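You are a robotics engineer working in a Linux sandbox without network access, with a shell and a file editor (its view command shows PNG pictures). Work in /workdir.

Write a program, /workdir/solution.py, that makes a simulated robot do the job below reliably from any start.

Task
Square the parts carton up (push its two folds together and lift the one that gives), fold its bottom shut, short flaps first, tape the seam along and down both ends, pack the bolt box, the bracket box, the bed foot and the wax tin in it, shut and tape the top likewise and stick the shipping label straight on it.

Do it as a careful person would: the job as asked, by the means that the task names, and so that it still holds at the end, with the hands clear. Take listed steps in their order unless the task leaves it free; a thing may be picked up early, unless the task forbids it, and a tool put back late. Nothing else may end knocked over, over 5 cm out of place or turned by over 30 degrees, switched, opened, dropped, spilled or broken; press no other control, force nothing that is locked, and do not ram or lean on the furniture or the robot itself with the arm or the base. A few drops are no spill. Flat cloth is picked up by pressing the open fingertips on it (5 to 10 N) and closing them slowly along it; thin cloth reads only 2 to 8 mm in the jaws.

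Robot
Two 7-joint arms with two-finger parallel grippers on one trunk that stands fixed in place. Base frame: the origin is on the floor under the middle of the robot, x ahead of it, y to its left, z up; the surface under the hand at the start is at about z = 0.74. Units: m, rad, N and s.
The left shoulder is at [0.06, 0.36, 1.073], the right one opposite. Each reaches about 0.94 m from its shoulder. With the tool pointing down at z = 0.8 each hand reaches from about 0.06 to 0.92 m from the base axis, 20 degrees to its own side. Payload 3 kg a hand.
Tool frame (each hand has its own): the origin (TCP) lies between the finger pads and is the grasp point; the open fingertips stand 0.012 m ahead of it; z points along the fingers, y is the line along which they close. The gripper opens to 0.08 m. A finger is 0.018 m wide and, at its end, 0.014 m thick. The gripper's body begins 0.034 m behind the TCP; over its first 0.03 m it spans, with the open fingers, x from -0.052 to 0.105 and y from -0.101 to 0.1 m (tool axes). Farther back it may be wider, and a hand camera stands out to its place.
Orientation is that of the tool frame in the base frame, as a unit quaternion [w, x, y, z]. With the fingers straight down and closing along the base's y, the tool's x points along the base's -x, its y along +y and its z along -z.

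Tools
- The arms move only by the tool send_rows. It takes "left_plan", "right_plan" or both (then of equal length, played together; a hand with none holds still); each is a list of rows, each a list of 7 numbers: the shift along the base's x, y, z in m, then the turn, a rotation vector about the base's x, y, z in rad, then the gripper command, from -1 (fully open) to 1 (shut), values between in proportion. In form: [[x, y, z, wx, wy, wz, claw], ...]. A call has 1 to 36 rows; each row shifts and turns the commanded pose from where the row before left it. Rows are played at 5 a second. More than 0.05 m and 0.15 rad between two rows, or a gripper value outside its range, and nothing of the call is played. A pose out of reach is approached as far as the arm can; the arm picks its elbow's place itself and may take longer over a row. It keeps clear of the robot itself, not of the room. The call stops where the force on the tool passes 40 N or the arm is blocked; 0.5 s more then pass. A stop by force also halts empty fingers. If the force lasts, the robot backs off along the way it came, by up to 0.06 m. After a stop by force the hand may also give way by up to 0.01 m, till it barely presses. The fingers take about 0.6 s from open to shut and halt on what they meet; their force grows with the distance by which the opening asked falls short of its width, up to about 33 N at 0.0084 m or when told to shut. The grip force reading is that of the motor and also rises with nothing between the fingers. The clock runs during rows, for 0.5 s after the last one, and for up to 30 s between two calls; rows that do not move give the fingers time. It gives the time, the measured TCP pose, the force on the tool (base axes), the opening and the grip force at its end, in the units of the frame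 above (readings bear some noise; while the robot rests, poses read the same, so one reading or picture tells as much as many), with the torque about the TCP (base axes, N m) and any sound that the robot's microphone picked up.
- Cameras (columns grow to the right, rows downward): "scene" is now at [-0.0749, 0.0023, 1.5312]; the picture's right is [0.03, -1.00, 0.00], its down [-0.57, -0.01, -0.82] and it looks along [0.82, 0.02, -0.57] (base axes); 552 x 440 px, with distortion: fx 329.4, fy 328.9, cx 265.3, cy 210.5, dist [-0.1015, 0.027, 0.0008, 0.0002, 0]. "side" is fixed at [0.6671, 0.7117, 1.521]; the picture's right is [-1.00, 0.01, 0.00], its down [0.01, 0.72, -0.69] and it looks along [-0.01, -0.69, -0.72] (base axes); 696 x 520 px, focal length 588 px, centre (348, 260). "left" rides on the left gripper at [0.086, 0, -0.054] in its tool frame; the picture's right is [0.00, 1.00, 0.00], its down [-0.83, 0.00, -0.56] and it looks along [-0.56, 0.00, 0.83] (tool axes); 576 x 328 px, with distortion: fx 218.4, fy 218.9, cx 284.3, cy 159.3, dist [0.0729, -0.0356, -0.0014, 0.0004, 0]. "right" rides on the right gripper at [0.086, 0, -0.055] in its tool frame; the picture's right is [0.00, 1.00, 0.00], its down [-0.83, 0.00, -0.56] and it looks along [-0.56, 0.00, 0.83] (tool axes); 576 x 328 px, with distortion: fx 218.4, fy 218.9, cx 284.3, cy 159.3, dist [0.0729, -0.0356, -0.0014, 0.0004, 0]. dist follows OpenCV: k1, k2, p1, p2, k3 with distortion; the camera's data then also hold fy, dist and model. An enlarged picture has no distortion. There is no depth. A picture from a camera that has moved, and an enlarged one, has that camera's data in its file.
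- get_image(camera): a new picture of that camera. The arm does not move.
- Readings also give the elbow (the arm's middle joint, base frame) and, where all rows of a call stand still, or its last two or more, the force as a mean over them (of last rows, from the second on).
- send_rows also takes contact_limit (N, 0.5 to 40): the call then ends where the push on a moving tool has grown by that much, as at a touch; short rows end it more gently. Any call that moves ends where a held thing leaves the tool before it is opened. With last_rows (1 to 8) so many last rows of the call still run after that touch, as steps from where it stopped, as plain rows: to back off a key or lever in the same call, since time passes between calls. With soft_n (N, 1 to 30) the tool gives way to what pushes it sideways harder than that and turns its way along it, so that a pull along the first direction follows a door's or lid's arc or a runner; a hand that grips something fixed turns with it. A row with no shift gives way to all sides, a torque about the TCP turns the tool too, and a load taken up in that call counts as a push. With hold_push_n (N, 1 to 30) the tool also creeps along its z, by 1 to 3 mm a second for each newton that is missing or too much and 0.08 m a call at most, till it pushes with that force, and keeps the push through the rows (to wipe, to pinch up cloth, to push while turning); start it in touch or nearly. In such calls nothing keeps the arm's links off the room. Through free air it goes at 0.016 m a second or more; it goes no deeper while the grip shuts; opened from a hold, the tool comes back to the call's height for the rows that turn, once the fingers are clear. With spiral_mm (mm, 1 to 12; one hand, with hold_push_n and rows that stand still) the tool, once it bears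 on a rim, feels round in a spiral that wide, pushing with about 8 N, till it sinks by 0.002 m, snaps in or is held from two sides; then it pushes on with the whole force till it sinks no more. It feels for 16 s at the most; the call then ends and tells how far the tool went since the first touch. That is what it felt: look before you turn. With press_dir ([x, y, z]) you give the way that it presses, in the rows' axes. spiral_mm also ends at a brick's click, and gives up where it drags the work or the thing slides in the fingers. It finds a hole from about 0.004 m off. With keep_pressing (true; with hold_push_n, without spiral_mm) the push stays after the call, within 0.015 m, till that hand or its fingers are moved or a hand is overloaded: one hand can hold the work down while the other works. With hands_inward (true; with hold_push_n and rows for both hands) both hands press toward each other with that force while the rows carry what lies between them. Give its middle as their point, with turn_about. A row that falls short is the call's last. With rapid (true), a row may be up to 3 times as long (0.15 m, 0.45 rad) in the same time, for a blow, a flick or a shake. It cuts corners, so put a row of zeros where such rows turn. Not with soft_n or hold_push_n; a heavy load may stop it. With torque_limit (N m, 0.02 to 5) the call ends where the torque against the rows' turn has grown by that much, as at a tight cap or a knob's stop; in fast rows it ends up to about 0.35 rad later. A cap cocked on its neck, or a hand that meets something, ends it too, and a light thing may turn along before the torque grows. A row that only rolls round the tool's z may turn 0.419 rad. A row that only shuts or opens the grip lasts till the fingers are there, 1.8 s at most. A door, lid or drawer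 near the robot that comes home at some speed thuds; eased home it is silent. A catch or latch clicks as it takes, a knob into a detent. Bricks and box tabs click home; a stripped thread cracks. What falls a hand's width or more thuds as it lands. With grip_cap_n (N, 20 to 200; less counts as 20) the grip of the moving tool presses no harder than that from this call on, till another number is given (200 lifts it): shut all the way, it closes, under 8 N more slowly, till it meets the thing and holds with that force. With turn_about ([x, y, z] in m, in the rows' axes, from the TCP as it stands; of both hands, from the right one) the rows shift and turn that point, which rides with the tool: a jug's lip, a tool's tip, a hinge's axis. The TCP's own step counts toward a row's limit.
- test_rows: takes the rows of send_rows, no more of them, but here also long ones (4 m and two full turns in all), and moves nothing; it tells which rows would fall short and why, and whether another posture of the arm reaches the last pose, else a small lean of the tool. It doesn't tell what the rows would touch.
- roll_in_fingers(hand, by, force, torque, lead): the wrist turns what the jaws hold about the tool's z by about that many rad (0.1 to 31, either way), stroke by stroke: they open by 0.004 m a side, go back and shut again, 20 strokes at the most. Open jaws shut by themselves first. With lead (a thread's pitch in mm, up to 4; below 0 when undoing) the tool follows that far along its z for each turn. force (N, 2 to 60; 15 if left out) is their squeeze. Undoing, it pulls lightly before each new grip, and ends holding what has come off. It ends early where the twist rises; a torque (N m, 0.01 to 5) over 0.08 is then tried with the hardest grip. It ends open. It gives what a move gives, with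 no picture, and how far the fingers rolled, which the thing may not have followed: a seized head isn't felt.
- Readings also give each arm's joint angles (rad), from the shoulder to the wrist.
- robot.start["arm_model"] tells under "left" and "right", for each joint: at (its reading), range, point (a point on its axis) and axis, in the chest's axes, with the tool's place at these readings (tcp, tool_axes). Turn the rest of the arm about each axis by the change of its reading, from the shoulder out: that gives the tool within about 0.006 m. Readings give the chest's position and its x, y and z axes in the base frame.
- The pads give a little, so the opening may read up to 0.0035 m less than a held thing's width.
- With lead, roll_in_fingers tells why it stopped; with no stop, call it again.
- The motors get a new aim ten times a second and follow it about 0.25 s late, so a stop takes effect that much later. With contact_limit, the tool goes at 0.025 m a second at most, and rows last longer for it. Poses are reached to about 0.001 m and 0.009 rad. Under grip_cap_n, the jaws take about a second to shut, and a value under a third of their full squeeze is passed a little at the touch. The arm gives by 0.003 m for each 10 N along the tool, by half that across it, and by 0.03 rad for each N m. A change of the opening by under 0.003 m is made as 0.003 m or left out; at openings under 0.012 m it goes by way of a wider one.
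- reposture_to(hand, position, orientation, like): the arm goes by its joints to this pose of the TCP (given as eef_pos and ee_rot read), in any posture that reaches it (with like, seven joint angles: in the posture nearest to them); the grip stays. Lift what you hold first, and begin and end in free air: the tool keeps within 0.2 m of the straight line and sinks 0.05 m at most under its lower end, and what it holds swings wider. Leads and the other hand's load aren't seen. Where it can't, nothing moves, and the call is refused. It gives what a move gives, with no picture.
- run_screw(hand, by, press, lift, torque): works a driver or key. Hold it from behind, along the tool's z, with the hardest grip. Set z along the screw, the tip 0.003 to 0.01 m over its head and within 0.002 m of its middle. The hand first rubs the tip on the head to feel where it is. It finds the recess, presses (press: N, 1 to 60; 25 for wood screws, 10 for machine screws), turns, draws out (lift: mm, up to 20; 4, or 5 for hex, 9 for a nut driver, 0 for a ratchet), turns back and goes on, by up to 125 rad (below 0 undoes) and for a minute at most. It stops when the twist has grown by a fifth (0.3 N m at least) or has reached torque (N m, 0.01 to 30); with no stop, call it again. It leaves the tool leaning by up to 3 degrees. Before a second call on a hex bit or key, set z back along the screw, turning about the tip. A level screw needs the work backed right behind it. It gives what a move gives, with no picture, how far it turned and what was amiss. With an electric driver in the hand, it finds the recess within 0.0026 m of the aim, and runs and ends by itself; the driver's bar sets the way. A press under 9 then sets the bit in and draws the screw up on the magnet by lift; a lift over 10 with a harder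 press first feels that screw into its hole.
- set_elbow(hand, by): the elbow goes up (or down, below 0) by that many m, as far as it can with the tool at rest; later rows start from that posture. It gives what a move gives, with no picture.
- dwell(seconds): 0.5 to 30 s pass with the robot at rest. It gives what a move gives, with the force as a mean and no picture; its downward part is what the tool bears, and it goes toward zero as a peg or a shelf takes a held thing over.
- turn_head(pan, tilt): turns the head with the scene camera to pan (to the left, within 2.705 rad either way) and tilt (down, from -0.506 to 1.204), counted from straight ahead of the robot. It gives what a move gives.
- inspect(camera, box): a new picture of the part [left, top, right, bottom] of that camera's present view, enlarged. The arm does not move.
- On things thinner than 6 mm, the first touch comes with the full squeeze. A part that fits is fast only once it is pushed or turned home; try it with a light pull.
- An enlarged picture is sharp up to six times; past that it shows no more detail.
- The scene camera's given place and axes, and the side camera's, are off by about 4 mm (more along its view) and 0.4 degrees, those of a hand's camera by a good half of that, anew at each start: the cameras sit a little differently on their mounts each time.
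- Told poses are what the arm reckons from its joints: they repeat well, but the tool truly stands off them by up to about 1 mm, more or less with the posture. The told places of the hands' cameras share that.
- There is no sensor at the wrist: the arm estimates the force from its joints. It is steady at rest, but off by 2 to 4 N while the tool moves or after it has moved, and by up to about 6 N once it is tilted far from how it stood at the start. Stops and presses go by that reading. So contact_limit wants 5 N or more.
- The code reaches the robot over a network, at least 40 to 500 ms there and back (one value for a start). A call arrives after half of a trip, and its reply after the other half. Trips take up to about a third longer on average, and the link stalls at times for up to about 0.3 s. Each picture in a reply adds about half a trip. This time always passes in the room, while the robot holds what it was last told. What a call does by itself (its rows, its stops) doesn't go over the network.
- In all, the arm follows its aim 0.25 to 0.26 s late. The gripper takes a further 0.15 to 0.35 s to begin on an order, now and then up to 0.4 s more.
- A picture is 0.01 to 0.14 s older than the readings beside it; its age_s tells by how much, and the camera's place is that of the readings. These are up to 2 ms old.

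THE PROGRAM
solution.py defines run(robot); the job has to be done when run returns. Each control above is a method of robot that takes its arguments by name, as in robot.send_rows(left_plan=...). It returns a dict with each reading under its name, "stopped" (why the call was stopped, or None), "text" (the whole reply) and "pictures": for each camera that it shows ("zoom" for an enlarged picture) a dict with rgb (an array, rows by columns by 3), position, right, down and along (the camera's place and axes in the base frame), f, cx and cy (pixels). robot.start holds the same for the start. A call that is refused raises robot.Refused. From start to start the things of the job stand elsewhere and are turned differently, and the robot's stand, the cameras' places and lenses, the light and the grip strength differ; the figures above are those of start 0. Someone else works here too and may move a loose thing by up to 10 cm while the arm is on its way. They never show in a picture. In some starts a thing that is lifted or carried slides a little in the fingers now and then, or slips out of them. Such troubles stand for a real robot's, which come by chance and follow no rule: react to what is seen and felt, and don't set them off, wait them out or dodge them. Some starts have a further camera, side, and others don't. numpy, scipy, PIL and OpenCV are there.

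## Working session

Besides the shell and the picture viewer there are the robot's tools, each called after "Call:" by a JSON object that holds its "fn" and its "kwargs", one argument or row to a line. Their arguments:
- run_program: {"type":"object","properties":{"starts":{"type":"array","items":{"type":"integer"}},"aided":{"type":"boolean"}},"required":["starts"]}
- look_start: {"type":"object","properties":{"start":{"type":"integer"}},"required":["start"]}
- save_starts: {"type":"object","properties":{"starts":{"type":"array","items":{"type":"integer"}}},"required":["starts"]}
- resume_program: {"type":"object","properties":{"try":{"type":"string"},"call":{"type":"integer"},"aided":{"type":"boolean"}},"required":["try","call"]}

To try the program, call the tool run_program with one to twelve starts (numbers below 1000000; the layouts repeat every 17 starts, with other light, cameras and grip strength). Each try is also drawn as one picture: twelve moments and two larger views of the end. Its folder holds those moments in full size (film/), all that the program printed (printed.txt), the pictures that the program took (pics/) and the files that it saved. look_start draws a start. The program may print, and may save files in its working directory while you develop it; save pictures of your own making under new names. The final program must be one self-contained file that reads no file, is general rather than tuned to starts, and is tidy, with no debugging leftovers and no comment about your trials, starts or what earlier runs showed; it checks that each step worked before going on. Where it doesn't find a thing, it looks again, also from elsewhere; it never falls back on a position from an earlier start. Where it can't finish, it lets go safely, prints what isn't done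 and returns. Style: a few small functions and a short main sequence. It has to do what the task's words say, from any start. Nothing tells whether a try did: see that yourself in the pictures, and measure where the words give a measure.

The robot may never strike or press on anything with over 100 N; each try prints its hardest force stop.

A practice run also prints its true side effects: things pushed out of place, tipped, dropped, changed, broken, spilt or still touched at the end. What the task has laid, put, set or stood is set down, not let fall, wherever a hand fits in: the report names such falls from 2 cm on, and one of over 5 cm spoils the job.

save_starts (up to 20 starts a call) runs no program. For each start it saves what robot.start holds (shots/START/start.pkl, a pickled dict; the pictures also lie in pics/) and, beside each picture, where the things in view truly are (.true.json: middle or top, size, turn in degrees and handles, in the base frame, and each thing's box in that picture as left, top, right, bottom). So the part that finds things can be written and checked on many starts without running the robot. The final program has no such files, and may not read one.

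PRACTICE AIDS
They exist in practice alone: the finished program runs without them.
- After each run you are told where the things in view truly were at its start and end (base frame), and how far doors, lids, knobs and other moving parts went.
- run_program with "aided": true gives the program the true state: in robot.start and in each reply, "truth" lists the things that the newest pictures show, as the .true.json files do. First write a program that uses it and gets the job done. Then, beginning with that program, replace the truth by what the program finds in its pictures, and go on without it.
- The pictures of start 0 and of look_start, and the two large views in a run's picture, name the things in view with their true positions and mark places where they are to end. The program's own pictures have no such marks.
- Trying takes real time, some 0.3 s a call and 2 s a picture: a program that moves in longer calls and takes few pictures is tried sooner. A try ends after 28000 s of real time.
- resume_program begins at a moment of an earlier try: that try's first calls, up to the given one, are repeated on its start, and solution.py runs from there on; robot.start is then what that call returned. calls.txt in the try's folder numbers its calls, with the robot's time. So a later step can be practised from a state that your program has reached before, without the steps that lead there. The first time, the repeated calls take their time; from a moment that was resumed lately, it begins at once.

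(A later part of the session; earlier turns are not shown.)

```bash
cd /workdir/dev; cat src/30_carton.py src/40_tape.py
```

```text
# ---------------------------------------------------------------- squaring and turning the carton

def on_flat(flat, side, height):
    return at(flat.point(side * 0.13, 0.03, TABLE + height), tool(0, -10), gap=SHUT)


def slide_flat(rig, flat, goal):
    """Drags the flat carton to `goal` under a fingertip of each hand."""
    rig.both(lambda side: [on_flat(flat, side, 0.03), on_flat(flat, side, 0.0055)], speed=0.012)
    rig.both(lambda side: [on_flat(flat.toward(goal, share), side, 0.0055) for share in (0.33, 0.67, 1)], speed=0.02)
    rig.both(lambda side: on_flat(goal, side, 0.05))


def rising_fold(flat, angle, inward=0.0, up=0.0):
    """A point just under the right fold, when the short walls have risen to `angle`."""
    return flat.point(-FLAT_L + 0.15 * (1 - cos(angle)) + inward, 0,
                      TABLE + 0.002 + 0.15 * max(sin(angle) - 0.04, 0) + up)


def break_open(rig, flat):
    """Pushes the folds together and lifts the right one till the flat carton has given."""
    def finger(side, angle, squeeze, up=0.0):
        point = rising_fold(flat, angle, squeeze, up) if side < 0 else flat.point(FLAT_L - squeeze, 0, TABLE + 0.002 + up)
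        return at(point, tool(flat.yaw - 90), (0, -side * 0.014, 0.012), SHUT)

    rig.travel(**{hand: finger(side, 0, -0.014, 0.025) for hand, side in SIDE.items()})
    rig.both(lambda side: [finger(side, *step) for step in
                           ((0, -0.014), (0, 0.008), (5, 0.008), (5, 0.015), (9, 0.015), (15, 0.011), (22, 0.006), (30, 0.003))],
             speed=0.005)
    if (rig.pose("left").p - rig.aim["left"].p)[1] > 0.006:
        rig.both(lambda side: [finger(side, 0, 0.005), finger(side, 0, -0.01)], speed=0.008)
        raise Snag("the folds did not give")
    rig.both(lambda side: [finger(side, *step) for step in
                           ((34, 0.002), (20, -0.002), (8, -0.004), (8, -0.02), (8, -0.02, 0.06))], speed=0.015)


def square_up(rig, flat):
    """Lifts the right fold against the left hand and bends the creases past square."""
    def backstop(outward, height=0.002):
        return at(flat.point(FLAT_L + outward, 0, TABLE + height), tool(flat.yaw - 180),
                  (-0.009, 0, 0.012), gap=0.05)

    def hook(angle, inward=0.0, up=0.0, lean=13):
        """The outer finger at the rising fold, the inner one over the panel that it carries."""
        return at(rising_fold(flat, angle, inward, up), tool(flat.yaw - 90, 0, lean), (0, -0.04, 0.012), OPEN)

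    rig.travel(0.86, left=backstop(0.014, 0.03), right=hook(6, -0.014, 0.03))
    rig.move(left=backstop(0.014), right=hook(6, -0.014), speed=0.006)
    squeeze = {6: 0.007, 14: 0.006, 22: 0.005, 30: 0.003}
    rig.move(left=[backstop(-s) for s in squeeze.values()],
             right=[hook(angle, s) for angle, s in squeeze.items()], speed=0.007)
    angles = range(40, 91, 10)
    # From half way on, the rising wall leans on the left hand's body, which makes room.
    rig.move(left=[backstop(max(-0.002, 0.043 - 0.054 * cos(a) / sin(a))) for a in angles],
             right=[hook(a) for a in angles], speed=0.014)
    rig.move(right=hook(90, 0, 0.003, lean=1), speed=0.004)
    rig.move(left=[backstop(0.06, 0.03), backstop(0.16, 0.25)])
    rig.move(right=[hook(a, 0, 0.004, lean=0) for a in range(100, 141, 10)], speed=0.014)
    rig.robot.dwell(seconds=CREASE_TIME)
    rig.move(right=[hook(a, 0, 0.017, lean=0) for a in range(140, 99, -10)] + [hook(90, 0, 0.06, lean=0)], speed=0.02)


def stand_up(rig, tube, spot):
    """Takes the lying tube by its upper flap and stands it on its far end."""
    def held(share, lift, back=0.0, gap=None):
        place, roll = tube.toward(spot.facing(90), share), 90 * share
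        middle = place.point(z=TABLE + (WALL / 2 + FLAP) * sin(roll) + 0.0785 * cos(roll) + lift)
        grasp = [-0.112 - back, -HALF_W * cos(tube.opening), HALF_W]
        return Pose(middle + spin(Z, place.yaw - 90) @ spin(Y, roll) @ grasp,
                    tool(place.yaw - 180, 0, 90 - roll), gap)

    rig.reposture("left", held(0, 0.06, 0.08), [0.99, 0.4, -0.13, 2.48, -2.25, 1.36, 1.4])
    rig.move(left=[held(0, 0, 0.05, 0.052), held(0, 0)], speed=0.025)
    pinch_card(rig)
    rig.move(left=[held(share, 0.045) for share in (0, 0.25, 0.5, 0.75, 1)], speed=0.025, turn=0.11)
    rig.move(left=held(1, 0), speed=0.012)
    rig.grip("left", 0.05)
    rig.move(left=held(1, 0, 0.06))


def pinch_card(rig):
    rig.grip("left", SHUT)
    if not 0.5 * CARD < rig.gap("left") < 2 * CARD:
        raise Snag("missed the flap")


def shift_by_flap(rig, carton, spot):
    """Brings the open carton to the work spot by its left long flap."""
    def held(share, lift=0.0, back=0.0, gap=None):
        place, reach = carton.toward(spot, share), FLAP - 0.016 + back
        return Pose(place.point(0, HALF_W - reach * sin(carton.long_flaps), carton.rim + reach * cos(carton.long_flaps) + lift),
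                    tool(place.yaw, 0, np.clip(carton.long_flaps, -20, 20)), gap)

    rig.travel(1.06, left=held(0, back=0.05, gap=0.06))
    rig.move(left=held(0), speed=0.02)
    pinch_card(rig)
    rig.move(left=[held(share, 0.005) for share in (0, 0.25, 0.5, 0.75, 1)] + [held(1)], speed=0.03)
    rig.grip("left", 0.05)
    rig.move(left=held(1, back=0.05))


def turn_over(rig, carton, spot):
    """Clamps the carton between both hands and turns it end over end onto its taped bottom."""
    def clamp(side, z, share=0.0, angle=0, off=-0.004):
        place = carton.toward(Place(0.665, spot.y, 0), share)
        frame = spin(Z, place.yaw) @ spin(Y, angle)
        lean = (50 if angle < 90 else 25) * cos(angle)
        reach = HALF_W + CARD / 2 + 0.012 * cos(lean) + 0.009 * abs(sin(lean)) + off
        return Pose(place.point(z=z + 0.012 * abs(sin(lean))) + frame @ [-0.04, side * reach, 0],
                    frame @ tool(-90 * side, lean - 90), OPEN)

    grasp = UPSIDE_DOWN - 0.058
    rest = UPRIGHT + UPSIDE_DOWN - WALL - grasp
    rig.travel(0.96, **{hand: clamp(side, grasp + 0.03, off=0.016) for hand, side in SIDE.items()})
    rig.both(lambda side: [clamp(side, grasp, off=0.012), clamp(side, grasp)], speed=0.008)
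    rig.both(lambda side: [clamp(side, grasp + 0.02, share) for share in (0, 0.25, 0.5, 0.75, 1)]
             + [clamp(side, 0.925, 1, angle) for angle in range(0, 151, 15)]
             + [clamp(side, 0.89, 1, 165), clamp(side, rest + 0.025, 1, 180)], speed=0.025, turn=0.11)
    rig.both(lambda side: [clamp(side, rest, 1, 180), clamp(side, rest, 1, 180, 0.015)], speed=0.008)
    rig.both(lambda side: clamp(side, rest + 0.1, 1, 180, 0.06))


# ---------------------------------------------------------------- the flaps

def on_short_flap(carton, side, inward, height):
    """The inner fingertip, `inward` of the short flap's crease and `height` over it."""
    lean = max(np.interp(inward, (-0.09, -0.03, 0.02), (16, 11, 0)), np.interp(height, (0.02, 0.055), (0, 6)))
    return at(carton.point(-side * (HALF_L - inward), 0, carton.rim - CARD + height),
              tool(carton.yaw + 90 - 15 * side, -lean), (0, -side * 0.047, 0.012), OPEN)


def on_long_flap(carton, side, inward, height):
    """Both fingertips, `inward` of the long flap's crease and `height` over it."""
    lean = np.interp(inward, (-0.09, -0.02), (0, 22))
    return at(carton.point(0, side * (HALF_W - inward), carton.rim + height),
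              tool(carton.yaw - 90 * side, -lean), gap=OPEN)


def bend_flaps(rig, finger, carton, path, way_out):
    """Takes both hands, mirrored, through (inward, height) points and lets the creases set."""
    rig.travel(**{hand: finger(carton, side, *path[0]) for hand, side in SIDE.items()})
    rig.both(lambda side: [finger(carton, side, *point) for point in path[1:]], speed=0.016)
    rig.robot.dwell(seconds=CREASE_TIME)
    rig.both(lambda side: [finger(carton, side, *point) for point in way_out], speed=0.025)


def behind_flap(angle):
    """Points that take a fingertip down outside a flap at `angle`, and raise a spread flap."""
    outside, top = FLAP * sin(min(angle, 0)) - 0.03, FLAP * cos(min(angle, 0))
    return ([(outside, top + 0.03), (outside, top - 0.032)]
            + [(0.06 * sin(a) - 0.009, 0.06 * cos(a) - 0.004) for a in range(-45, 0, 15) if a > angle])


def fold_short_flaps(rig, carton):
    """Bends the short flaps well past level, so that they stay down."""
    bend_flaps(rig, on_short_flap, carton,
               behind_flap(carton.short_flaps)
               + [(-0.009, 0.06), (0.021, 0.053), (0.04, 0.029), (0.045, 0.002), (0.049, -0.017),
                  (0.037, -0.033), (0.027, -0.038), (0.02, -0.038)],
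               [(0.037, -0.036), (0.042, 0.03)])


def fold_long_flaps(rig, carton):
    """Bends the long flaps down to level; they spring back half way."""
    bend_flaps(rig, on_long_flap, carton,
               behind_flap(carton.long_flaps)
               + [(-0.008, 0.063), (0.014, 0.061), (0.028, 0.052), (0.038, 0.039), (0.042, 0.026),
                  (0.042, 0.014), (0.04, 0.002)],
               [(0.036, 0.03), (0.02, 0.08)])


def spread_long_flaps(rig, carton):
    bend_flaps(rig, on_long_flap, carton,
               [(0.03, 0.11), (0.03, 0.055)]
               + [(0.055 * sin(a) + 0.008 * cos(a), 0.055 * cos(a) + 0.004) for a in range(0, -121, -20)],
               [(-0.045, 0.05), (-0.045, 0.09)])


def spread_short_flaps(rig, carton):
    bend_flaps(rig, on_short_flap, carton,
               [(0.025, 0.11), (0.025, 0.055)]
               + [(0.055 * sin(a) + 0.008 * cos(a), 0.055 * cos(a)) for a in range(0, -76, -15)],
               [(-0.03, 0.05), (-0.02, 0.09)])


# ---------------------------------------------------------------- the tape gun

ROLLER = 0.012                           # its radius


def on_gun(gun, pitch, up=0.0, back=0.0, gap=None):
    """The right hand on the handle of the lying gun."""
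    return at(gun.point(-0.036, -0.018, TABLE + 0.029 + up), tool(gun.yaw + 180, pitch), (0, 0, back), gap)


def roller_at(carton, along, z, tilt, across=0.0):
    """The right hand with the gun's roller there and its handle tilted toward the robot."""
    frame = spin(Z, carton.yaw) @ spin(Y, -tilt)
    return Pose(carton.point(along, across, z) + frame @ [0.0325, 0, 0.178], frame @ tool(90, -63))


GUN_READY = roller_at(Place(0.76, -0.24, -25), 0, 0.88, 15)
ELBOW_OUT = {"left": [-0.85, 0.6, 1.4, 2.0, -0.7, 0.95, 0.0],
             "right": [-1.0, 1.1, 1.3, 1.9, -1.4, 0.85, -2.4]}


def reach_gun(rig, gun):
    rig.reposture("right", on_gun(gun, 23, up=0.2), ELBOW_OUT["right"])
    rig.move(right=on_gun(gun, 23, back=0.07, gap=OPEN))


def take_gun(rig, gun):
    rig.move(right=[on_gun(gun, 23, back=0.05), on_gun(gun, 23)], speed=0.015)
    rig.grip("right", SHUT)
    if not 0.016 < rig.gap("right") < 0.028:
        raise Snag("missed the gun's handle")
    rig.move(right=on_gun(gun, 23, up=0.04), speed=0.02)
    rig.move(right=[on_gun(gun, 23, up=0.2), GUN_READY])


def put_gun_back(rig, gun):
    rig.move(right=[on_gun(gun, 27, up=0.2), on_gun(gun, 27, up=0.03)])
    rig.move(right=on_gun(gun, 27), speed=0.008)
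    rig.grip("right", 0.06)
    rig.move(right=[on_gun(gun, 27, back=0.07), on_gun(gun, 27, up=0.2)], speed=0.03)


def lay_tape(rig, carton):
    """Runs a strip up the far end, along the seam and down the near end, and cuts it.

    The left hand holds the flaps shut ahead of the roller, then steadies the carton from the side.
    The right elbow is kept out to the side, so that the wrist never has to bend backward.
    """
    def roller(along, height, tilt, across=0.0):
        return roller_at(carton, along, carton.rim + height, tilt, across)

    def on_both_flaps(height, across=0.0):
        return at(carton.point(-0.075, across, carton.rim + height), tool(carton.yaw, -12), gap=OPEN)

    def on_edge(height, outward=0.0, lean=60):
        return at(carton.point(-0.06, HALF_W - 0.018 + outward, carton.rim + height),
                  tool(carton.yaw + 105, lean), (-0.009, 0, 0.012), gap=0.05)

    edge, down, elbow = HALF_L + CARD / 2, -0.058, carton.rim + 0.2
    wall = edge + ROLLER - 0.007
    rig.reposture("left", on_both_flaps(0.15), ELBOW_OUT["left"])
    rig.move(left=on_both_flaps(0.07))
    rig.move(left=on_both_flaps(0.008), speed=0.014)
    rig.press("left", on_both_flaps(0.006), 0.011)
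    rig.move(right=roller(wall + 0.04, 0.03, -45))
    rig.lower_elbow("right", elbow)
    rig.move(right=roller(wall + 0.02, down, -50))
    rig.move(right=[roller(wall, down, -50), roller(wall, -0.002, -50)], speed=0.007)
    for step in (edge + 0.006, 0.011, -34), (edge + 0.001, 0.017, -19), (edge - 0.006, 0.017, -3):
        rig.move(right=roller(*step), speed=0.007, turn=0.1)
        rig.lower_elbow("right", elbow)
    top = ROLLER - rig.press("right", roller(edge - 0.006, ROLLER, -3), 0.0055)
    rig.move(right=roller(0.04, top, -3), speed=0.01)

    rig.move(left=[on_both_flaps(0.04), on_both_flaps(0.05, 0.13), on_edge(0.04, 0.05, 40), on_edge(0.02)])
    rig.lower_elbow("left", carton.rim + 0.25)
    rig.press("left", on_edge(0.003), 0.011)
    rig.move(right=roller(0.004 - edge, top, -3), speed=0.012)
    rig.move(right=[roller(-edge - 0.012, ROLLER, -3), roller(-edge - 0.02, ROLLER, 15), roller(-edge - 0.02, 0, 70),
                    roller(-wall, -0.004, 70), roller(-wall, down, 70)], speed=0.007)
    rig.move(right=[roller(-wall, down, 45), roller(-wall - 0.002, down, 25)], turn=0.08)
    rig.move(right=roller(-wall - 0.035, down, 25), speed=0.01)

    rig.move(left=on_edge(0.05, 0.04), speed=0.02)
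    rig.move(right=[roller(-wall - 0.04, 0.05, 20), roller(-0.1, 0.05, 10, -0.1)])
    rig.lower_elbow("right", 1.17)
    rig.move(right=GUN_READY)
```

```bash
cd /workdir/dev; cat src/50_pack.py src/60_label.py src/70_job.py
```

```text
# ---------------------------------------------------------------- planning grasps

def balls(xs, ys, zs, radius):
    return [(x, y, z, radius) for x in xs for y in ys for z in zs]


# The hand as balls in the tool frame: body, camera, plug, last link and, at the end, the fingers.
HAND = np.array(balls((-0.018, 0, 0.018), np.linspace(-0.089, 0.089, 11), (-0.046, -0.07, -0.093), 0.012)
                + balls((0.079, 0.095), (-0.006, 0.006), (-0.059, -0.072), 0.011)
                + balls((-0.041,), (-0.03, 0, 0.03), (-0.053, -0.07), 0.012)
                + balls((0,), (0,), (-0.15, -0.18, -0.21), 0.052)
                + balls((0,), (-0.045, 0.045), (0.002, -0.012, -0.027), 0.01))
FLAT_CARTON = [Part(2 * FLAT_L, 2 * FLAT_W, 0.0125)]
OPEN_CARTON = [Part(0.335, 0.155, 0.162), Part(0.225, 0.295, 0.14)]
FLOOR = TABLE + CARD

# The hand only fits into the carton with its fingers closing along it, so the items make two stacks at its middle.
# For each item: its place across the carton, the height at which it is let go, the hand's turn and its leans.
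Stowage = namedtuple("Stowage", "across release turn leans")
STOWAGE = {"bolt box": Stowage(0.031, FLOOR + 0.006, -90, (25, 30)),
           "bracket box": Stowage(0.034, FLOOR + 0.038, 90, (-5, 0)),
           "bed foot": Stowage(-0.045, FLOOR + 0.013, 90, (25,)),
           "wax tin": Stowage(-0.044, FLOOR + 0.041, 90, (15, 20))}

Grasp = namedtuple("Grasp", "hand pick put room")


def hand_points(pose):
    return pose.p + HAND[:, :3] @ pose.R.T


def forearm_points(hand, pose):
    """The wrist's centre, and the forearm's end, which carries it from one side."""
    centre = wrist(hand, pose)
    aside = np.cross(centre - pose.p, pose.R[:, 2])
    return [centre, centre + 0.08 * SIDE[hand] * aside / np.linalg.norm(aside)]


def play(hand, pose):
    """How far the arm is from being stretched straight, and its wrist from its stops in turning and bending."""
    span, fingers = wrist(hand, pose) - SHOULDER[hand], pose.R[:, 2]
    length, heading = np.linalg.norm(span), np.arctan2(span[1], span[0])
    twist = abs(SIDE[hand] * (wrist_yaw(hand, pose.R) - np.degrees(heading)) + 45)
    forearm_slope = np.arcsin(span[2] / length) - np.arccos(min((length ** 2 + 0.0475) / (0.786 * length), 1))
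    bend = forearm_slope + np.arctan2(-fingers[2], fingers[:2] @ [np.cos(heading), np.sin(heading)])
    return min(reach_left(hand, pose), 0.002 * (145 - twist), 0.05 * (bend + 0.2))


def distances(points, obstacles):
    """Each point's distance from the nearest of the obstacles, which are (place, parts) pairs."""
    gaps = []
    for place, parts in obstacles:
        for part in parts:
            d = np.abs((points - place.point(part.along, part.across)) @ spin(Z, place.yaw))
            if part.round:
                d[:, 0], d[:, 1] = np.hypot(d[:, 0], d[:, 1]), 0
            gaps.append(np.linalg.norm(np.maximum(d - [part.length / 2, part.width / 2, part.height], 0), axis=1))
    return np.min(gaps, axis=0)


def room_at(hand, pose, obstacles):
    """The least margin that the arm has in this pose: in its reach, over the table and among the obstacles."""
    reach = play(hand, pose)
    if reach < 0:
        return reach
    points, radii = np.vstack([forearm_points(hand, pose), hand_points(pose)]), np.r_[0.06, 0.055, HAND[:, 3]]
    return min(reach, (points[:, 2] - radii - TABLE)[:-6].min(), (distances(points, obstacles) - radii).min())


def on_item(item, point, yaw, lean, offset=0.0, roll=0):
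    """The hand high up on an item that stands on `point`."""
    part = item.parts[0]
    height = max(part.height - (0.008 if roll else 0.003),
                 0.004 + 0.012 * cos(lean) + 0.009 * abs(sin(lean)) + 0.048 * abs(sin(roll)))
    return Pose(point + spin(Z, yaw) @ [offset, 0, height], tool(yaw, 0, roll) @ spin(Y, lean))


def best_of(options):
    """Of (grasp, cost) pairs, the grasp with the most room that reaches least toward the back of the table."""
    def merit(option):
        (hand, pick, put, room), cost = option
        outermost = (hand_points(pick)[:, 0] + HAND[:, 3]).max()
        turning = abs(wrist_yaw(hand, pick.R) - wrist_yaw(hand, put.R))
        return min(room, 0.012) + 0.1 * min(room, 0.04) - 0.15 * max(outermost - 0.95, 0) - 1.5e-5 * turning - cost

    return max(options, key=merit)[0]


def plan_packing(item, place, carton, obstacles):
    """Chooses the hand, its heading and its lean for taking the item straight into the carton."""
    part, (across, release, turn, leans) = item.parts[0], STOWAGE[item.name]
    headings, offsets = (range(0, 360, 15), [0]) if part.round else ([place.yaw, place.yaw + 180], [0, -0.012, 0.012])
    options = []
    for hand, yaw, lean, offset, tilt in product(SIDE, headings, leans, offsets, (0, -10, 10)):
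        pick = on_item(item, place.point(), yaw, lean + tilt, offset)
        put = on_item(item, carton.point(0, across, release + abs(sin(tilt)) * part.length / 4),
                      carton.yaw + turn, lean, offset)
        room = min(play(hand, put), room_at(hand, pick, [*obstacles, (carton, OPEN_CARTON)]))
        options.append((Grasp(hand, pick, put, room), 0.3 * abs(offset) + 0.0005 * abs(tilt)))
    return best_of(options)


def plan_fetching(item, place, carton, obstacles, free_places):
    """For an item that cannot be packed from where it stands: a move to a place from which it can."""
    headings, offset = (range(0, 360, 10), 0.007) if item.parts[0].round else (place.yaw + np.r_[0, 180], 0.02)
    options = []
    for hand, yaw, askew, lean, shift, roll in product(SIDE, headings, [0] if item.parts[0].round else [0, -15, 15],
                                                       range(-35, 56, 5), (0, -offset, offset), (0, -16, 16)):
        pick = on_item(item, place.point(), yaw + askew, lean, shift, roll)
        options.append((Grasp(hand, pick, pick, room_at(hand, pick, obstacles)),
                        0.0002 * abs(roll) + 0.0001 * abs(askew) + 0.00002 * abs(lean) + 0.05 * abs(shift)))
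    hand, pick, _, room = best_of(options)
    puts = []
    for free, turn in product(free_places if room > 0 else [], (0, 45, -45, 90, -90)):
        goal = replace(free, yaw=place.yaw + turn)
        put = shifted(carried(pick, place, goal), 0.003 * Z)
        if room_at(hand, put, obstacles) > min(room, 0.012):
            puts.append((plan_packing(item, goal, carton, obstacles).room, put))
            if puts[-1][0] > 0.01 or len(puts) > 20:
                break
    if not puts:
        raise Snag(f"no room for a hand at the {item.name}")
    return Grasp(hand, pick, max(puts, key=lambda option: option[0])[1], room)


# ---------------------------------------------------------------- packing

def way_into(carton, item):
    """Shifts from the item's place in the carton: in clear of the wall, then over to it, past the other stack."""
    across, release, _, _ = STOWAGE[item.name]
    inward, rim = -0.012 * np.sign(across) * spin(Z, carton.yaw) @ Y, (carton.rim - release) * Z
    return [inward + rim + 0.03 * Z, inward + rim - 0.008 * Z, rim - 0.028 * Z]


def carry(rig, item, grasp, way, clear):
    """Takes the item from under the hand, over things at the height `clear`, and sets it down by `way`."""
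    hand, pick, put, _ = grasp
    width, way = item.parts[0].width, [shifted(put, shift) for shift in way]
    rig.move(speed=0.015, **{hand: [shifted(pick, 0.03 * Z), pick]})
    rig.grip(hand, SHUT)
    if not -0.005 < rig.gap(hand) - width < 0.012:
        raise Snag(f"missed the {item.name}")
    rig.move(speed=0.015, **{hand: shifted(pick, 0.03 * Z)})
    rig.travel(clear, **{hand: way[0]})
    rig.move(speed=0.012, **{hand: [*way[1:], put]})
    rig.grip(hand, width + 0.02)
    rig.move(speed=0.02, **{hand: way[::-1]})


# ---------------------------------------------------------------- the label

LABEL_ACROSS = -0.038                    # beside the seam, on the near flap
LABEL_POSTURE = [-0.9, 1.1, 1.2, 1.9, -1.9, 0.7, -0.3]


def on_label(label, back=0.0, up=0.0, gap=None):
    """The left hand at the end of the label that overhangs its feeder."""
    return at(label.point(0, -0.0515, TABLE + 0.077 + up), tool(label.yaw, 0, 52), (0, 0, back), gap)


def reach_label(rig, label):
    rig.reposture("left", on_label(label, 0.035, 0.13), LABEL_POSTURE)
    rig.move(left=on_label(label, 0.035, gap=0.048))


def take_label(rig, label):
    rig.move(left=on_label(label), speed=0.012)
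    rig.grip("left", SHUT)
    rig.move(left=[on_label(label, up=0.05), on_label(label, 0.015, 0.11)], speed=0.008)


def over_carton(carton, along, height):
    """The left hand holding the label steeply, to lay it down toward the far end."""
    return Pose(carton.point(along, LABEL_ACROSS, carton.rim + CARD + height), tool(carton.yaw - 90, 0, 30))


def rub_down(rig, carton, points, stay=False):
    """Presses the right fingertips on (along, across) points of the label."""
    def finger(along, across, height):
        return at(carton.point(along, LABEL_ACROSS + across, carton.rim + CARD + height),
                  tool(carton.yaw + 135, -60), (0.009, 0, 0.012), SHUT)

    for point in points:
        rig.move(right=finger(*point, 0.012), speed=0.025)
        rig.press("right", finger(*point, 0), 0.006)
        if not (stay and point == points[-1]):
            rig.move(right=finger(*point, 0.012), speed=0.015)


def stick_label(rig, carton):
    """Lays the label on; the right hand holds it down while it is peeled off the left finger."""
    beside = at(carton.point(0.08, LABEL_ACROSS - 0.06, carton.rim + 0.04), tool(carton.yaw + 135, -60), gap=SHUT)
    rig.travel(0.99, left=over_carton(carton, 0, 0.125), right=beside)
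    rig.move(left=[over_carton(carton, -0.008, 0.07), over_carton(carton, -0.026, 0.048),
                   over_carton(carton, -0.0335, 0.033)], speed=0.007)
    rub_down(rig, carton, [(0.035, -0.018), (0.008, -0.018)], stay=True)
    rig.grip("left", 0.015)
    rig.move(left=[over_carton(carton, -0.06, 0.045), over_carton(carton, -0.09, 0.07)], speed=0.007)
    rig.move(left=over_carton(carton, -0.14, 0.17), right=shifted(rig.aim["right"], 0.018 * Z))
    rub_down(rig, carton, [(-0.025, 0), (-0.042, 0), (0, 0), (0.04, 0.01)])
    rig.move(right=beside)


# ---------------------------------------------------------------- the job

class Job:
    """The robot and what it has seen. Each step looks first, and returns True once it sees its work done."""

    def __init__(self, robot):
        self.rig = Rig(robot)
        self.places = {}                 # where each thing on the table was last seen
        self.scene = None
        self.rim = UPSIDE_DOWN
        self.broken_open = False
        self.gun_rest = None

    def seek(self, name, find):
        """Looks from above, and then from elsewhere, till find(scene) gives a result."""
        self.rig.home()
        for shift in (0, 0, 0), (0.08, 0, 0.05), (-0.06, 0.1, 0), (0, -0.1, 0):
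            if any(shift):
                self.rig.move(**{hand: shifted(HOME[hand], np.multiply(shift, (1, side, 1))) for hand, side in SIDE.items()})
            self.scene = Scene(self.rig.pictures(BOTH))
            found = find(self.scene)
            if found:
                return found
        raise Failed(f"cannot find the {name}")

    def see_lying(self):
        return self.seek("carton", Scene.lying)

    def see_carton(self):
        return self.seek("carton", lambda scene: scene.carton(self.rim))

    def see_things(self, things):
        """Notes where the things stand, from the last pictures where these show them."""
        for thing in things:
            self.places[thing.name] = self.scene.thing(thing) or self.seek(thing.name, lambda scene: scene.thing(thing))

    def confirm(self, hand, thing):
        """A close look from the hand that is about to take the thing."""
        place = self.places[thing.name]
        seen = Scene(self.rig.pictures([hand])).thing(thing, place)
        if not seen or not seen.near(place, 0.015, 15):
            raise Snag(f"the {thing.name} is no longer there")
        return seen

    def obstacles(self, but):
        return [(self.places[thing.name], thing.parts) for thing in (*ITEMS, GUN, FEEDER)
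                if thing.name in self.places and thing is not but]

    def spot(self):
        """The work spot, out of the gun's way but no farther from the right shoulder."""
        aside = max(self.places[GUN.name].y + 0.245 - SPOT.y, 0)
        return replace(SPOT, x=SPOT.x - 0.5 * aside, y=SPOT.y + aside)

    def flat_spot(self):
        return Place(0.615, np.clip(self.places[GUN.name].y + 0.28, -0.055, 0.11), 90)


def lay_out(job):
    """Brings the flat carton to where both hands get at its folds."""
    flat = job.see_lying().flat()
    job.see_things([GUN, FEEDER, *ITEMS])
    if flat.near(job.flat_spot(), 0.02, 6):
        return True
    job.rig.travel(**{hand: on_flat(flat, side, 0.12) for hand, side in SIDE.items()})
    seen = Scene(job.rig.pictures(BOTH)).lying(flat)
    if not seen or not seen.near(flat, 0.02, 10):
        raise Snag("the carton is no longer there")
    slide_flat(job.rig, flat, job.flat_spot())


def move_item(job, item, grasp, way, clear):
    job.rig.travel(clear, **{grasp.hand: shifted(grasp.pick, 0.035 * Z - 0.03 * grasp.pick.R[:, 2], OPEN)})
    pick = carried(grasp.pick, job.places[item.name], job.confirm(grasp.hand, item))
    carry(job.rig, item, grasp._replace(pick=pick), way, clear)


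def fetch(job, item, carton, in_the_way, clear):
    """Moves an item that cannot be packed from where it stands."""
    place, obstacles = job.places[item.name], [*job.obstacles(but=item), in_the_way]
    points = np.array(list(product(np.arange(0.62, 0.87, 0.04), np.arange(-0.5, 0.51, 0.04), [TABLE])))
    clearance = np.minimum(distances(points, [*obstacles, (carton, OPEN_CARTON)]), job.scene.inside_table(points) + 0.02)
    order = np.argsort(0.15 * np.linalg.norm(points - place.point(), axis=1) - np.minimum(clearance, 0.11))
    free_places = [Place(*points[k, :2]) for k in order if clearance[k] > 0.075]
    move_item(job, item, plan_fetching(item, place, carton, obstacles, free_places), [0.04 * Z], clear)


def gather(job):
    """While the carton is still flat, fetches the items that it would later bar the way to."""
    flat = job.see_lying()
    job.see_things(ITEMS)
    carton = Carton(**vars(job.spot()), long_flaps=SPREAD)
    for item in sorted(ITEMS, key=lambda item: -job.places[item.name].x):
        if plan_packing(item, job.places[item.name], carton, job.obstacles(but=item)).room < 0.005:
            return fetch(job, item, carton, (flat, FLAT_CARTON), 0.88)
    return True


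def square(job):
    lying = job.see_lying()
    if lying.opening > 75:
        return True
    if not lying.flat().near(job.flat_spot(), 0.04, 12):
        lay_out(job)
    elif not job.broken_open:
        break_open(job.rig, lying.flat())
        job.broken_open = True
    else:
        square_up(job.rig, lying.flat())


def stand(job):
    carton = job.seek("carton", lambda scene: scene.carton(UPSIDE_DOWN) or scene.lying())
    if isinstance(carton, Carton):
        return True
    stand_up(job.rig, carton, job.spot())


def shut(job):
    carton = job.see_carton()
    if carton.long_flaps > 25:
        return True
    if not carton.near(job.spot(), 0.015, 6):
        shift_by_flap(job.rig, carton, job.spot())
    elif carton.short_flaps < 60:
        fold_short_flaps(job.rig, carton)
    else:
        fold_long_flaps(job.rig, carton)


def tape(job):
    carton = job.see_carton()
    if carton.long_flaps > 80:
        return True
    job.see_things([GUN])
    reach_gun(job.rig, job.places[GUN.name])
    gun = job.confirm("right", GUN)
    job.gun_rest = job.gun_rest or gun
    take_gun(job.rig, gun)
    lay_tape(job.rig, carton)
    put_gun_back(job.rig, job.gun_rest)
    job.gun_rest = None


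def turn(job):
    carton = job.seek("carton", lambda scene: scene.carton(UPRIGHT) or scene.carton(UPSIDE_DOWN))
    job.rim = carton.rim
    if carton.rim == UPRIGHT:
        return True
    turn_over(job.rig, carton, job.spot())


def spread(job):
    carton = job.see_carton()
    if not carton.near(job.spot(), 0.015, 6):
        shift_by_flap(job.rig, carton, job.spot())
    elif carton.long_flaps > SPREAD + 15:
        spread_long_flaps(job.rig, carton)
    elif carton.short_flaps > -25:
        spread_short_flaps(job.rig, carton)
    else:
        return True


def pack(job, item):
    carton = job.see_carton()
    if item.name not in job.places and not job.scene.thing(item):
        return True
    job.see_things([other for other in ITEMS if other is item or other.name in job.places])
    grasp = plan_packing(item, job.places[item.name], carton, job.obstacles(but=item))
    if grasp.room < 0.002:
        return fetch(job, item, carton, (carton, OPEN_CARTON), 0.97)
    move_item(job, item, grasp, way_into(carton, item), 0.97)
    del job.places[item.name]


def label(job):
    carton = job.see_carton()
    if job.scene.label_on(carton):
        return True
    job.see_things([FEEDER])
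    reach_label(job.rig, job.places[FEEDER.name])
    take_label(job.rig, job.confirm("left", FEEDER))
    stick_label(job.rig, carton)


STEPS = [("lay the flat carton out", lay_out), ("bring the parts within reach", gather),
         ("square the carton up", square), ("stand it on end", stand),
         ("fold its bottom shut", shut), ("tape the bottom", tape),
         ("turn the carton over", turn), ("open its top", spread),
         *((f"pack the {item.name}", partial(pack, item=item)) for item in ITEMS),
         ("fold the top shut", shut), ("tape the top", tape), ("stick the label on", label)]


def complete(job, step):
    """Repeats the step till it sees its work done."""
    trouble = "it does not come out right"
    for _ in range(8):
        try:
            if step(job):
                return
        except (Snag, job.rig.robot.Refused) as snag:
            trouble = snag
            job.rig.back_off()
    raise Failed(trouble)


def run(robot):
    job = Job(robot)
    for number, (_, step) in enumerate(STEPS):
        try:
            complete(job, step)
        except Failed as reason:
            print(f"Stopped: {reason}. Not done:", "; ".join(name for name, _ in STEPS[number:]))
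            return
    print("The carton is packed, taped and labelled.")
```

```bash
cd /workdir/dev; cat src/90_dev.py; cat vd.py; cat lg; cat pv.py; cat /tmp/w/v1.py; ls /workdir /workdir/tries 2>/dev/null | tail -40; nproc
```

```text
# ================================================================ development harness
import pickle, time, sys, os
np.set_printoptions(precision=3, suppress=True, linewidth=200)
_LOG = open('log.txt', 'w')
def log(*a): print(*a, file=_LOG, flush=True)
FIRST = 0; LAST = 99; EXTRA_CAMS = ('scene',); CALLS = [0]
_move = Rig.move
def _logged(self, *a, **k):
    try:
        _move(self, *a, **k)
    except Snag as e:
        f = sys._getframe(1)
        while f.f_code.co_name in ('both', 'travel', 'grip', 'press', '<lambda>'): f = f.f_back
        log('!  STOP', f.f_code.co_name, f.f_lineno, 'call', CALLS[0], str(e)[:200]); raise
    finally:
        f = sys._getframe(1)
        while f.f_code.co_name in ('both', 'travel', 'grip', 'press', '<lambda>'): f = f.f_back
        o = '.%5.1f #%d %s%s' % (self.state['t'], CALLS[0], f.f_code.co_name[:12], '' if sys._getframe(1) is f else '/' + sys._getframe(1).f_code.co_name[:2])
        show = False
        for h in SIDE:
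            if h in k:
                F = np.array(self.state[h + '_wrist_force']); e = (self.pose(h).p - self.aim[h].p) * 1e3
                r = Rotation.from_matrix(self.pose(h).R @ self.aim[h].R.T).magnitude()
                if np.abs(F).max() > 5 or np.abs(e).max() > 2.5 or r > 0.04 or sys._getframe(1).f_code.co_name == 'grip':
                    show = True
                    o += ' %s F%d,%d,%d e%.0f,%.0f,%.0f g%.1f' % (h[0], *F.round(), *e, self.gap(h) * 1e3) + (' r%.2f' % r if r > 0.04 else '')
        snd = [l for l in self.state['text'].split('\n') if 'sound' in l or 'short' in l]
        if show or snd: log(('!' if snd else '') + o, *[x[:100] for x in snd])
Rig.move = _logged
_N = [0]; TRUTH = {}; SEEN = {}
def _pictures(self, cameras):
    T = {}; P = {}
    for c in (*cameras, *(EXTRA_CAMS if len(cameras) > 1 else ())):
        r = self.robot.get_image(camera=c); t = r.get('truth') or []
        for x in (t.get('things', []) if isinstance(t, dict) else t): T[x['name']] = x
        P[c] = r['pictures'][c]
    _N[0] += 1; TRUTH.clear(); TRUTH.update(T); tag = sys._getframe(1).f_code.co_name
    pickle.dump((P, T, {h: (*self.pose(h)[:2], self.gap(h)) for h in SIDE}, STEP[0]), open('L%02d_%s.pkl' % (_N[0], STEP[0]), 'wb'))
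    o = ''
    for k, x in T.items():
        if 'centre' in x and 'tilt' in x and not k.startswith('parts carton'):
            v = np.r_[x['centre'], x['yaw'], x['tilt']]
            if k in SEEN and (np.abs(v - SEEN[k])[:3].max() > 0.004 or abs(v[4] - SEEN[k][4]) > 5): o += ' | %s %.3f,%.3f,%.3f y%.0f t%.0f' % (k, *v)
            SEEN[k] = v
    if 'parts carton' in T: o = fmt(true_any(T)) + o
    log('%5.1f #%d L%02d %s %s' % (self.state['t'], CALLS[0], _N[0], STEP[0] + ('' if tag == 'seek' else '*'), o))
    return [P[c] for c in cameras]
Rig.pictures = _pictures
def true_any(T):
    f = T['parts carton']; c = np.array(f['centre'])
    a = next((v['now'] if ('left' in k or 'right' in k) else 180 - v['now'] for k, v in T.items() if k.endswith('wall') and 'now' in v), None)
    if not 60 < f['tilt'] < 120:
        p = Place(*c[:2], f['yaw']).facing(90); a = 0 if a is None else a
        return Lying(*p.point(-0.075 * cos(a))[:2], p.yaw, a)
    a = 88 if a is None else a
    n = spin(Z, f['yaw']) @ Y
    n = n * np.sign(n @ (np.mean([v.get('centre', v.get('top')) for k, v in T.items() if k.startswith('parts carton ') and 'front' not in k] or [c], 0) - c))
    down = c[2] > 0.83; u = np.cross(n, Z) * (1 if down else -1)
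    m = c + HALF_W * (n * sin(a) + u * cos(a)); w = 'bottom' if down else 'top'
    def mean(*names):
        v = [T['parts carton %s %s flap' % (k, w)]['now'] for k in names if 'parts carton %s %s flap' % (k, w) in T]
        return float(np.mean(v)) if v else 90.
    return Carton(m[0], m[1], f['yaw'], UPSIDE_DOWN if down else UPRIGHT, mean('front', 'back'), mean('left', 'right'), a - 90).facing(-45)
def fmt(p): return ' '.join('%s%.3f' % (k[:1], v) if k in ('x', 'y') else '%s%.0f' % (k[:2], v) if k != 'rim' else 'UP' if v < 0.88 else 'DN' for k, v in vars(p).items())
class TrueScene:
    def __init__(s, pictures): s.T = dict(TRUTH)
    def any(s): return true_any(s.T) if 'parts carton' in s.T else None
    def lying(s, near=None):
        c = s.any(); return c if isinstance(c, Lying) else None
    def carton(s, rim):
        c = s.any(); return c if isinstance(c, Carton) and c.rim == rim else None
    def thing(s, thing, near=None):
        x = s.T.get(thing.name)
        if not x: return near
        p = Place(*x['centre'][:2], x['yaw']); c = s.any()
        if thing in ITEMS and isinstance(c, Carton) and p.near(c, 0.08): return None
        if thing.parts[0].round: p.yaw = 0
        return p.facing(near.yaw) if near and thing in ITEMS else p
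    def inside_table(s, points): return np.minimum(points[:, 0] - 0.545, 0.53 - np.abs(points[:, 1]))
    def label_on(s, carton): return FEEDER.name in s.T and s.T[FEEDER.name]['centre'][2] > 0.84
if 'Scene' not in globals(): Scene = TrueScene
def project(P, pts):
    d = np.asarray(pts, float) - P['position']
    z = d @ P['along']; x = d @ P['right'] / z; y = d @ P['down'] / z
    if P.get('dist') is not None:
        k1, k2, p1, p2, k3 = P['dist']; r2 = x * x + y * y; s = 1 + k1 * r2 + k2 * r2 * r2 + k3 * r2 ** 3
        x, y = x * s + 2 * p1 * x * y + p2 * (r2 + 2 * x * x), y * s + p1 * (r2 + 2 * y * y) + 2 * p2 * x * y
    return np.stack([P['cx'] + P['f'] * x, P['cy'] + P.get('fy', P['f']) * y], -1)
STEP = ['']
_complete = complete
def complete(job, step):
    STEP[0] = getattr(step, '__name__', None) or 'pack' + step.keywords['item'].name[:3].strip()
    def logged(job):
        try: return step(job)
        except (Snag, job.rig.robot.Refused) as e: log('!  SNAG', type(e).__name__, str(e)[:200]); raise
    _complete(job, logged)
_move_item = move_item
def move_item(job, item, g, *a):
    lean = [np.degrees(np.arcsin(p.R[2, 0])) for p in (g.pick, g.put)]
    log('   grasp %s %s y%d>%d d%d>%d roll%d r%d to %s' % (item.name, g.hand[0], wrist_yaw(g.hand, g.pick.R), wrist_yaw(g.hand, g.put.R), *np.round(lean), np.degrees(np.arcsin(g.pick.R[2, 1])), 1e3 * g.room, g.put.p))
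    _move_item(job, item, g, *a)
class Counted:
    def __init__(s, robot): s._r = robot; s.start = robot.start; s.Refused = robot.Refused
    def __getattr__(s, name):
        def call(**k):
            CALLS[0] += 1; return getattr(s._r, name)(**k)
        return call
def prepare(job): pass
def finish(job): pass
def run(robot):
    robot = Counted(robot)
    if 'left_eef_pos' not in robot.start: robot.start = robot.dwell(seconds=0.5)
    job = Job(robot); rig = job.rig
    for h in SIDE:
        rig.aim[h] = rig.aim[h]._replace(gap=SHUT if rig.state[h + '_grasp_force'] > 10 else min(rig.gap(h), OPEN))
    try:
        prepare(job)
        for _, step in STEPS[FIRST:LAST]: complete(job, step)
        finish(job); log('DONE t=%.0f' % rig.state['t'])
    except Exception as e:
        import traceback; tb = traceback.extract_tb(e.__traceback__)
        log('! EXC', repr(e)[:200], [(f.name, f.lineno) for f in tb][1:])
import sys,pickle,glob,cv2,numpy as np,os,re
sys.path.insert(0,'/workdir/dev'); import layouts
def load(extra=True):
    ns={'__name__':'sol'}; os.chdir('/tmp/w')
    src=''.join(open('/workdir/dev/src/'+f).read() for f in sorted(os.listdir('/workdir/dev/src')) if f.endswith('.py'))
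    exec(compile(src,'sol','exec'),ns); return ns
def shots(ns=range(200)):
    for n in ns:
        if os.path.exists(f'/workdir/shots/{n}/start.pkl'):
            s=pickle.load(open(f'/workdir/shots/{n}/start.pkl','rb')); yield 's%d'%n,s['pictures'],layouts.things(n),'start'
def looks(pat):
    for f in sorted(glob.glob(f'/workdir/runs/{pat}.pkl')):
        d=pickle.load(open(f,'rb')); m=re.search(r'(\d+_start\d+)/L(\d+)',f); yield '%s:%d'%(m[1],int(m[2])),d[0],d[1],d[3] if len(d)>3 else '?'
#!/bin/bash
# lg [n last runs] [grep -v pattern]
date +%T; for d in $(ls -d /workdir/runs/*/|tail -${1:-1}); do echo "== $(basename $d)"; cat $d/log.txt | sed 's/  */ /g; s/\[ /[/g; s/ \]/]/g' | grep -v -E "${2:-^\.}" | cut -c1-220; done
import sys,pickle,cv2,numpy as np,glob
# pv.py cols  run:Lnn:cam ...
cols=int(sys.argv[1]); T=[]
for a in sys.argv[2:]:
    r,l,cams=a.split(':'); f=sorted(glob.glob(f'/workdir/runs/{r}/L{int(l):02d}_*.pkl'))[0]; P=pickle.load(open(f,'rb'))[0]
    for c in cams:
        im=cv2.resize(P[{'l':'left','r':'right','s':'scene'}[c]]['rgb'][:,:,::-1],(576,328)).copy(); cv2.putText(im,a[:-len(cams)]+c,(3,12),0,0.45,(0,255,255)); T.append(im)
T+=[np.zeros_like(T[0])]*(-len(T)%cols)
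cv2.imwrite('/tmp/m.png',np.vstack([np.hstack(T[i:i+cols]) for i in range(0,len(T),cols)]))
import sys,time; sys.path.insert(0,'/workdir/dev'); import vd; globals().update(vd.load())
from collections import defaultdict
E_=defaultdict(list); bad=[]; tm=defaultdict(float)
def others_of(T,but):
    o=[(Place(*T[t.name]['centre'][:2],T[t.name]['yaw']),[corners(p) for p in t.parts]) for t in (GUN,FEEDER) if t.name in T and t is not but and T[t.name]['centre'][2]<0.83]
    if 'parts carton' in T: c=true_any(T); o.append((c,carton_solids(c)))
    return o
src=vd.shots() if sys.argv[1]=='shots' else vd.looks(sys.argv[1])
for i,(name,P,T,step) in enumerate(src):
    if len(sys.argv)>2 and i%int(sys.argv[2]): continue
    cams=[c for c in('left','right') if c in P]; hover=len(cams)==1 or P['left']['position'][2]<1.0
    if hover and len(cams)==2: continue
    t=time.time(); S=Scene([P[c] for c in cams]); tm['scene']+=time.time()-t
    c=true_any(T) if 'parts carton' in T else None
    for th in (*ITEMS,GUN,FEEDER):
        if th.name not in T: continue
        x=T[th.name]; tp=Place(*x['centre'][:2],x['yaw'])
        if x['tilt']>10 or x['centre'][2]>0.83 or (th in ITEMS and isinstance(c,Carton) and tp.near(c,0.08)): continue
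        if hover and np.linalg.norm(P[cams[0]]['position']-x['centre'])>0.175: continue
        t=time.time(); f=S.thing(th,others_of(T,th),Place(tp.x+0.004,tp.y-0.003,tp.yaw+3) if hover else None); tm[th.name]+=time.time()-t
        k=th.name+('*' if hover else '')
        if f is None: bad.append('%s %s none q%.2f'%(name,k,S.quality)); continue
        e=[1e3*(f.x-tp.x),1e3*(f.y-tp.y),0 if th in(BED_FOOT,WAX_TIN) else wrap(f.yaw-tp.yaw,360 if th is GUN else 180),S.quality]
        if np.hypot(*e[:2])>8 or abs(e[2])>5: bad.append('%s %s %s'%(name,k,np.round(e,1)))
        else: E_[k].append(e)
np.set_printoptions(precision=1)
for k,v in sorted(E_.items()): v=np.array(v); print('%-16s %3d mean'%(k,len(v)),v[:,:3].mean(0),'sd',v[:,:3].std(0),'max',abs(v[:,:3]).max(0),'q %.2f %.2f'%(v[:,3].min(),np.median(v[:,3])))
print(len(bad),'bad:',*bad[:25],sep='\n  '); print({k:round(v,1) for k,v in tm.items()})
/workdir:
__pycache__
dev
pics
runs
shots
solution.py
start0
2
```

```bash
cd /workdir/dev; ls /workdir/runs/047_start10/*.pkl | xargs -n1 basename | tr '\n' ' '; python3 pv.py 3 047_start10:3:lrs 047_start10:9:lrs 047_start14:1:lrs; ls /workdir/shots | wc -l
```

```text
L01_lay_out.pkl L02_lay_out.pkl L03_lay_out.pkl L04_gather.pkl L05_gather.pkl L06_gather.pkl L07_square.pkl L08_square.pkl L09_square.pkl L10_stand.pkl L11_stand.pkl L12_shut.pkl L13_shut.pkl L14_shut.pkl L15_tape.pkl L16_tape.pkl L17_tape.pkl L18_turn.pkl L19_turn.pkl L20_spread.pkl L21_spread.pkl L22_spread.pkl L23_spread.pkl L24_spread.pkl L25_spread.pkl L26_spread.pkl L27_packbol.pkl L28_packbol.pkl L29_packbol.pkl L30_packbra.pkl L31_packbra.pkl L32_packbra.pkl L33_packbra.pkl L34_packbra.pkl L35_packbed.pkl L36_packbed.pkl L37_packbed.pkl L38_packbed.pkl L39_packbed.pkl L40_packbed.pkl L41_packbed.pkl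 17
```

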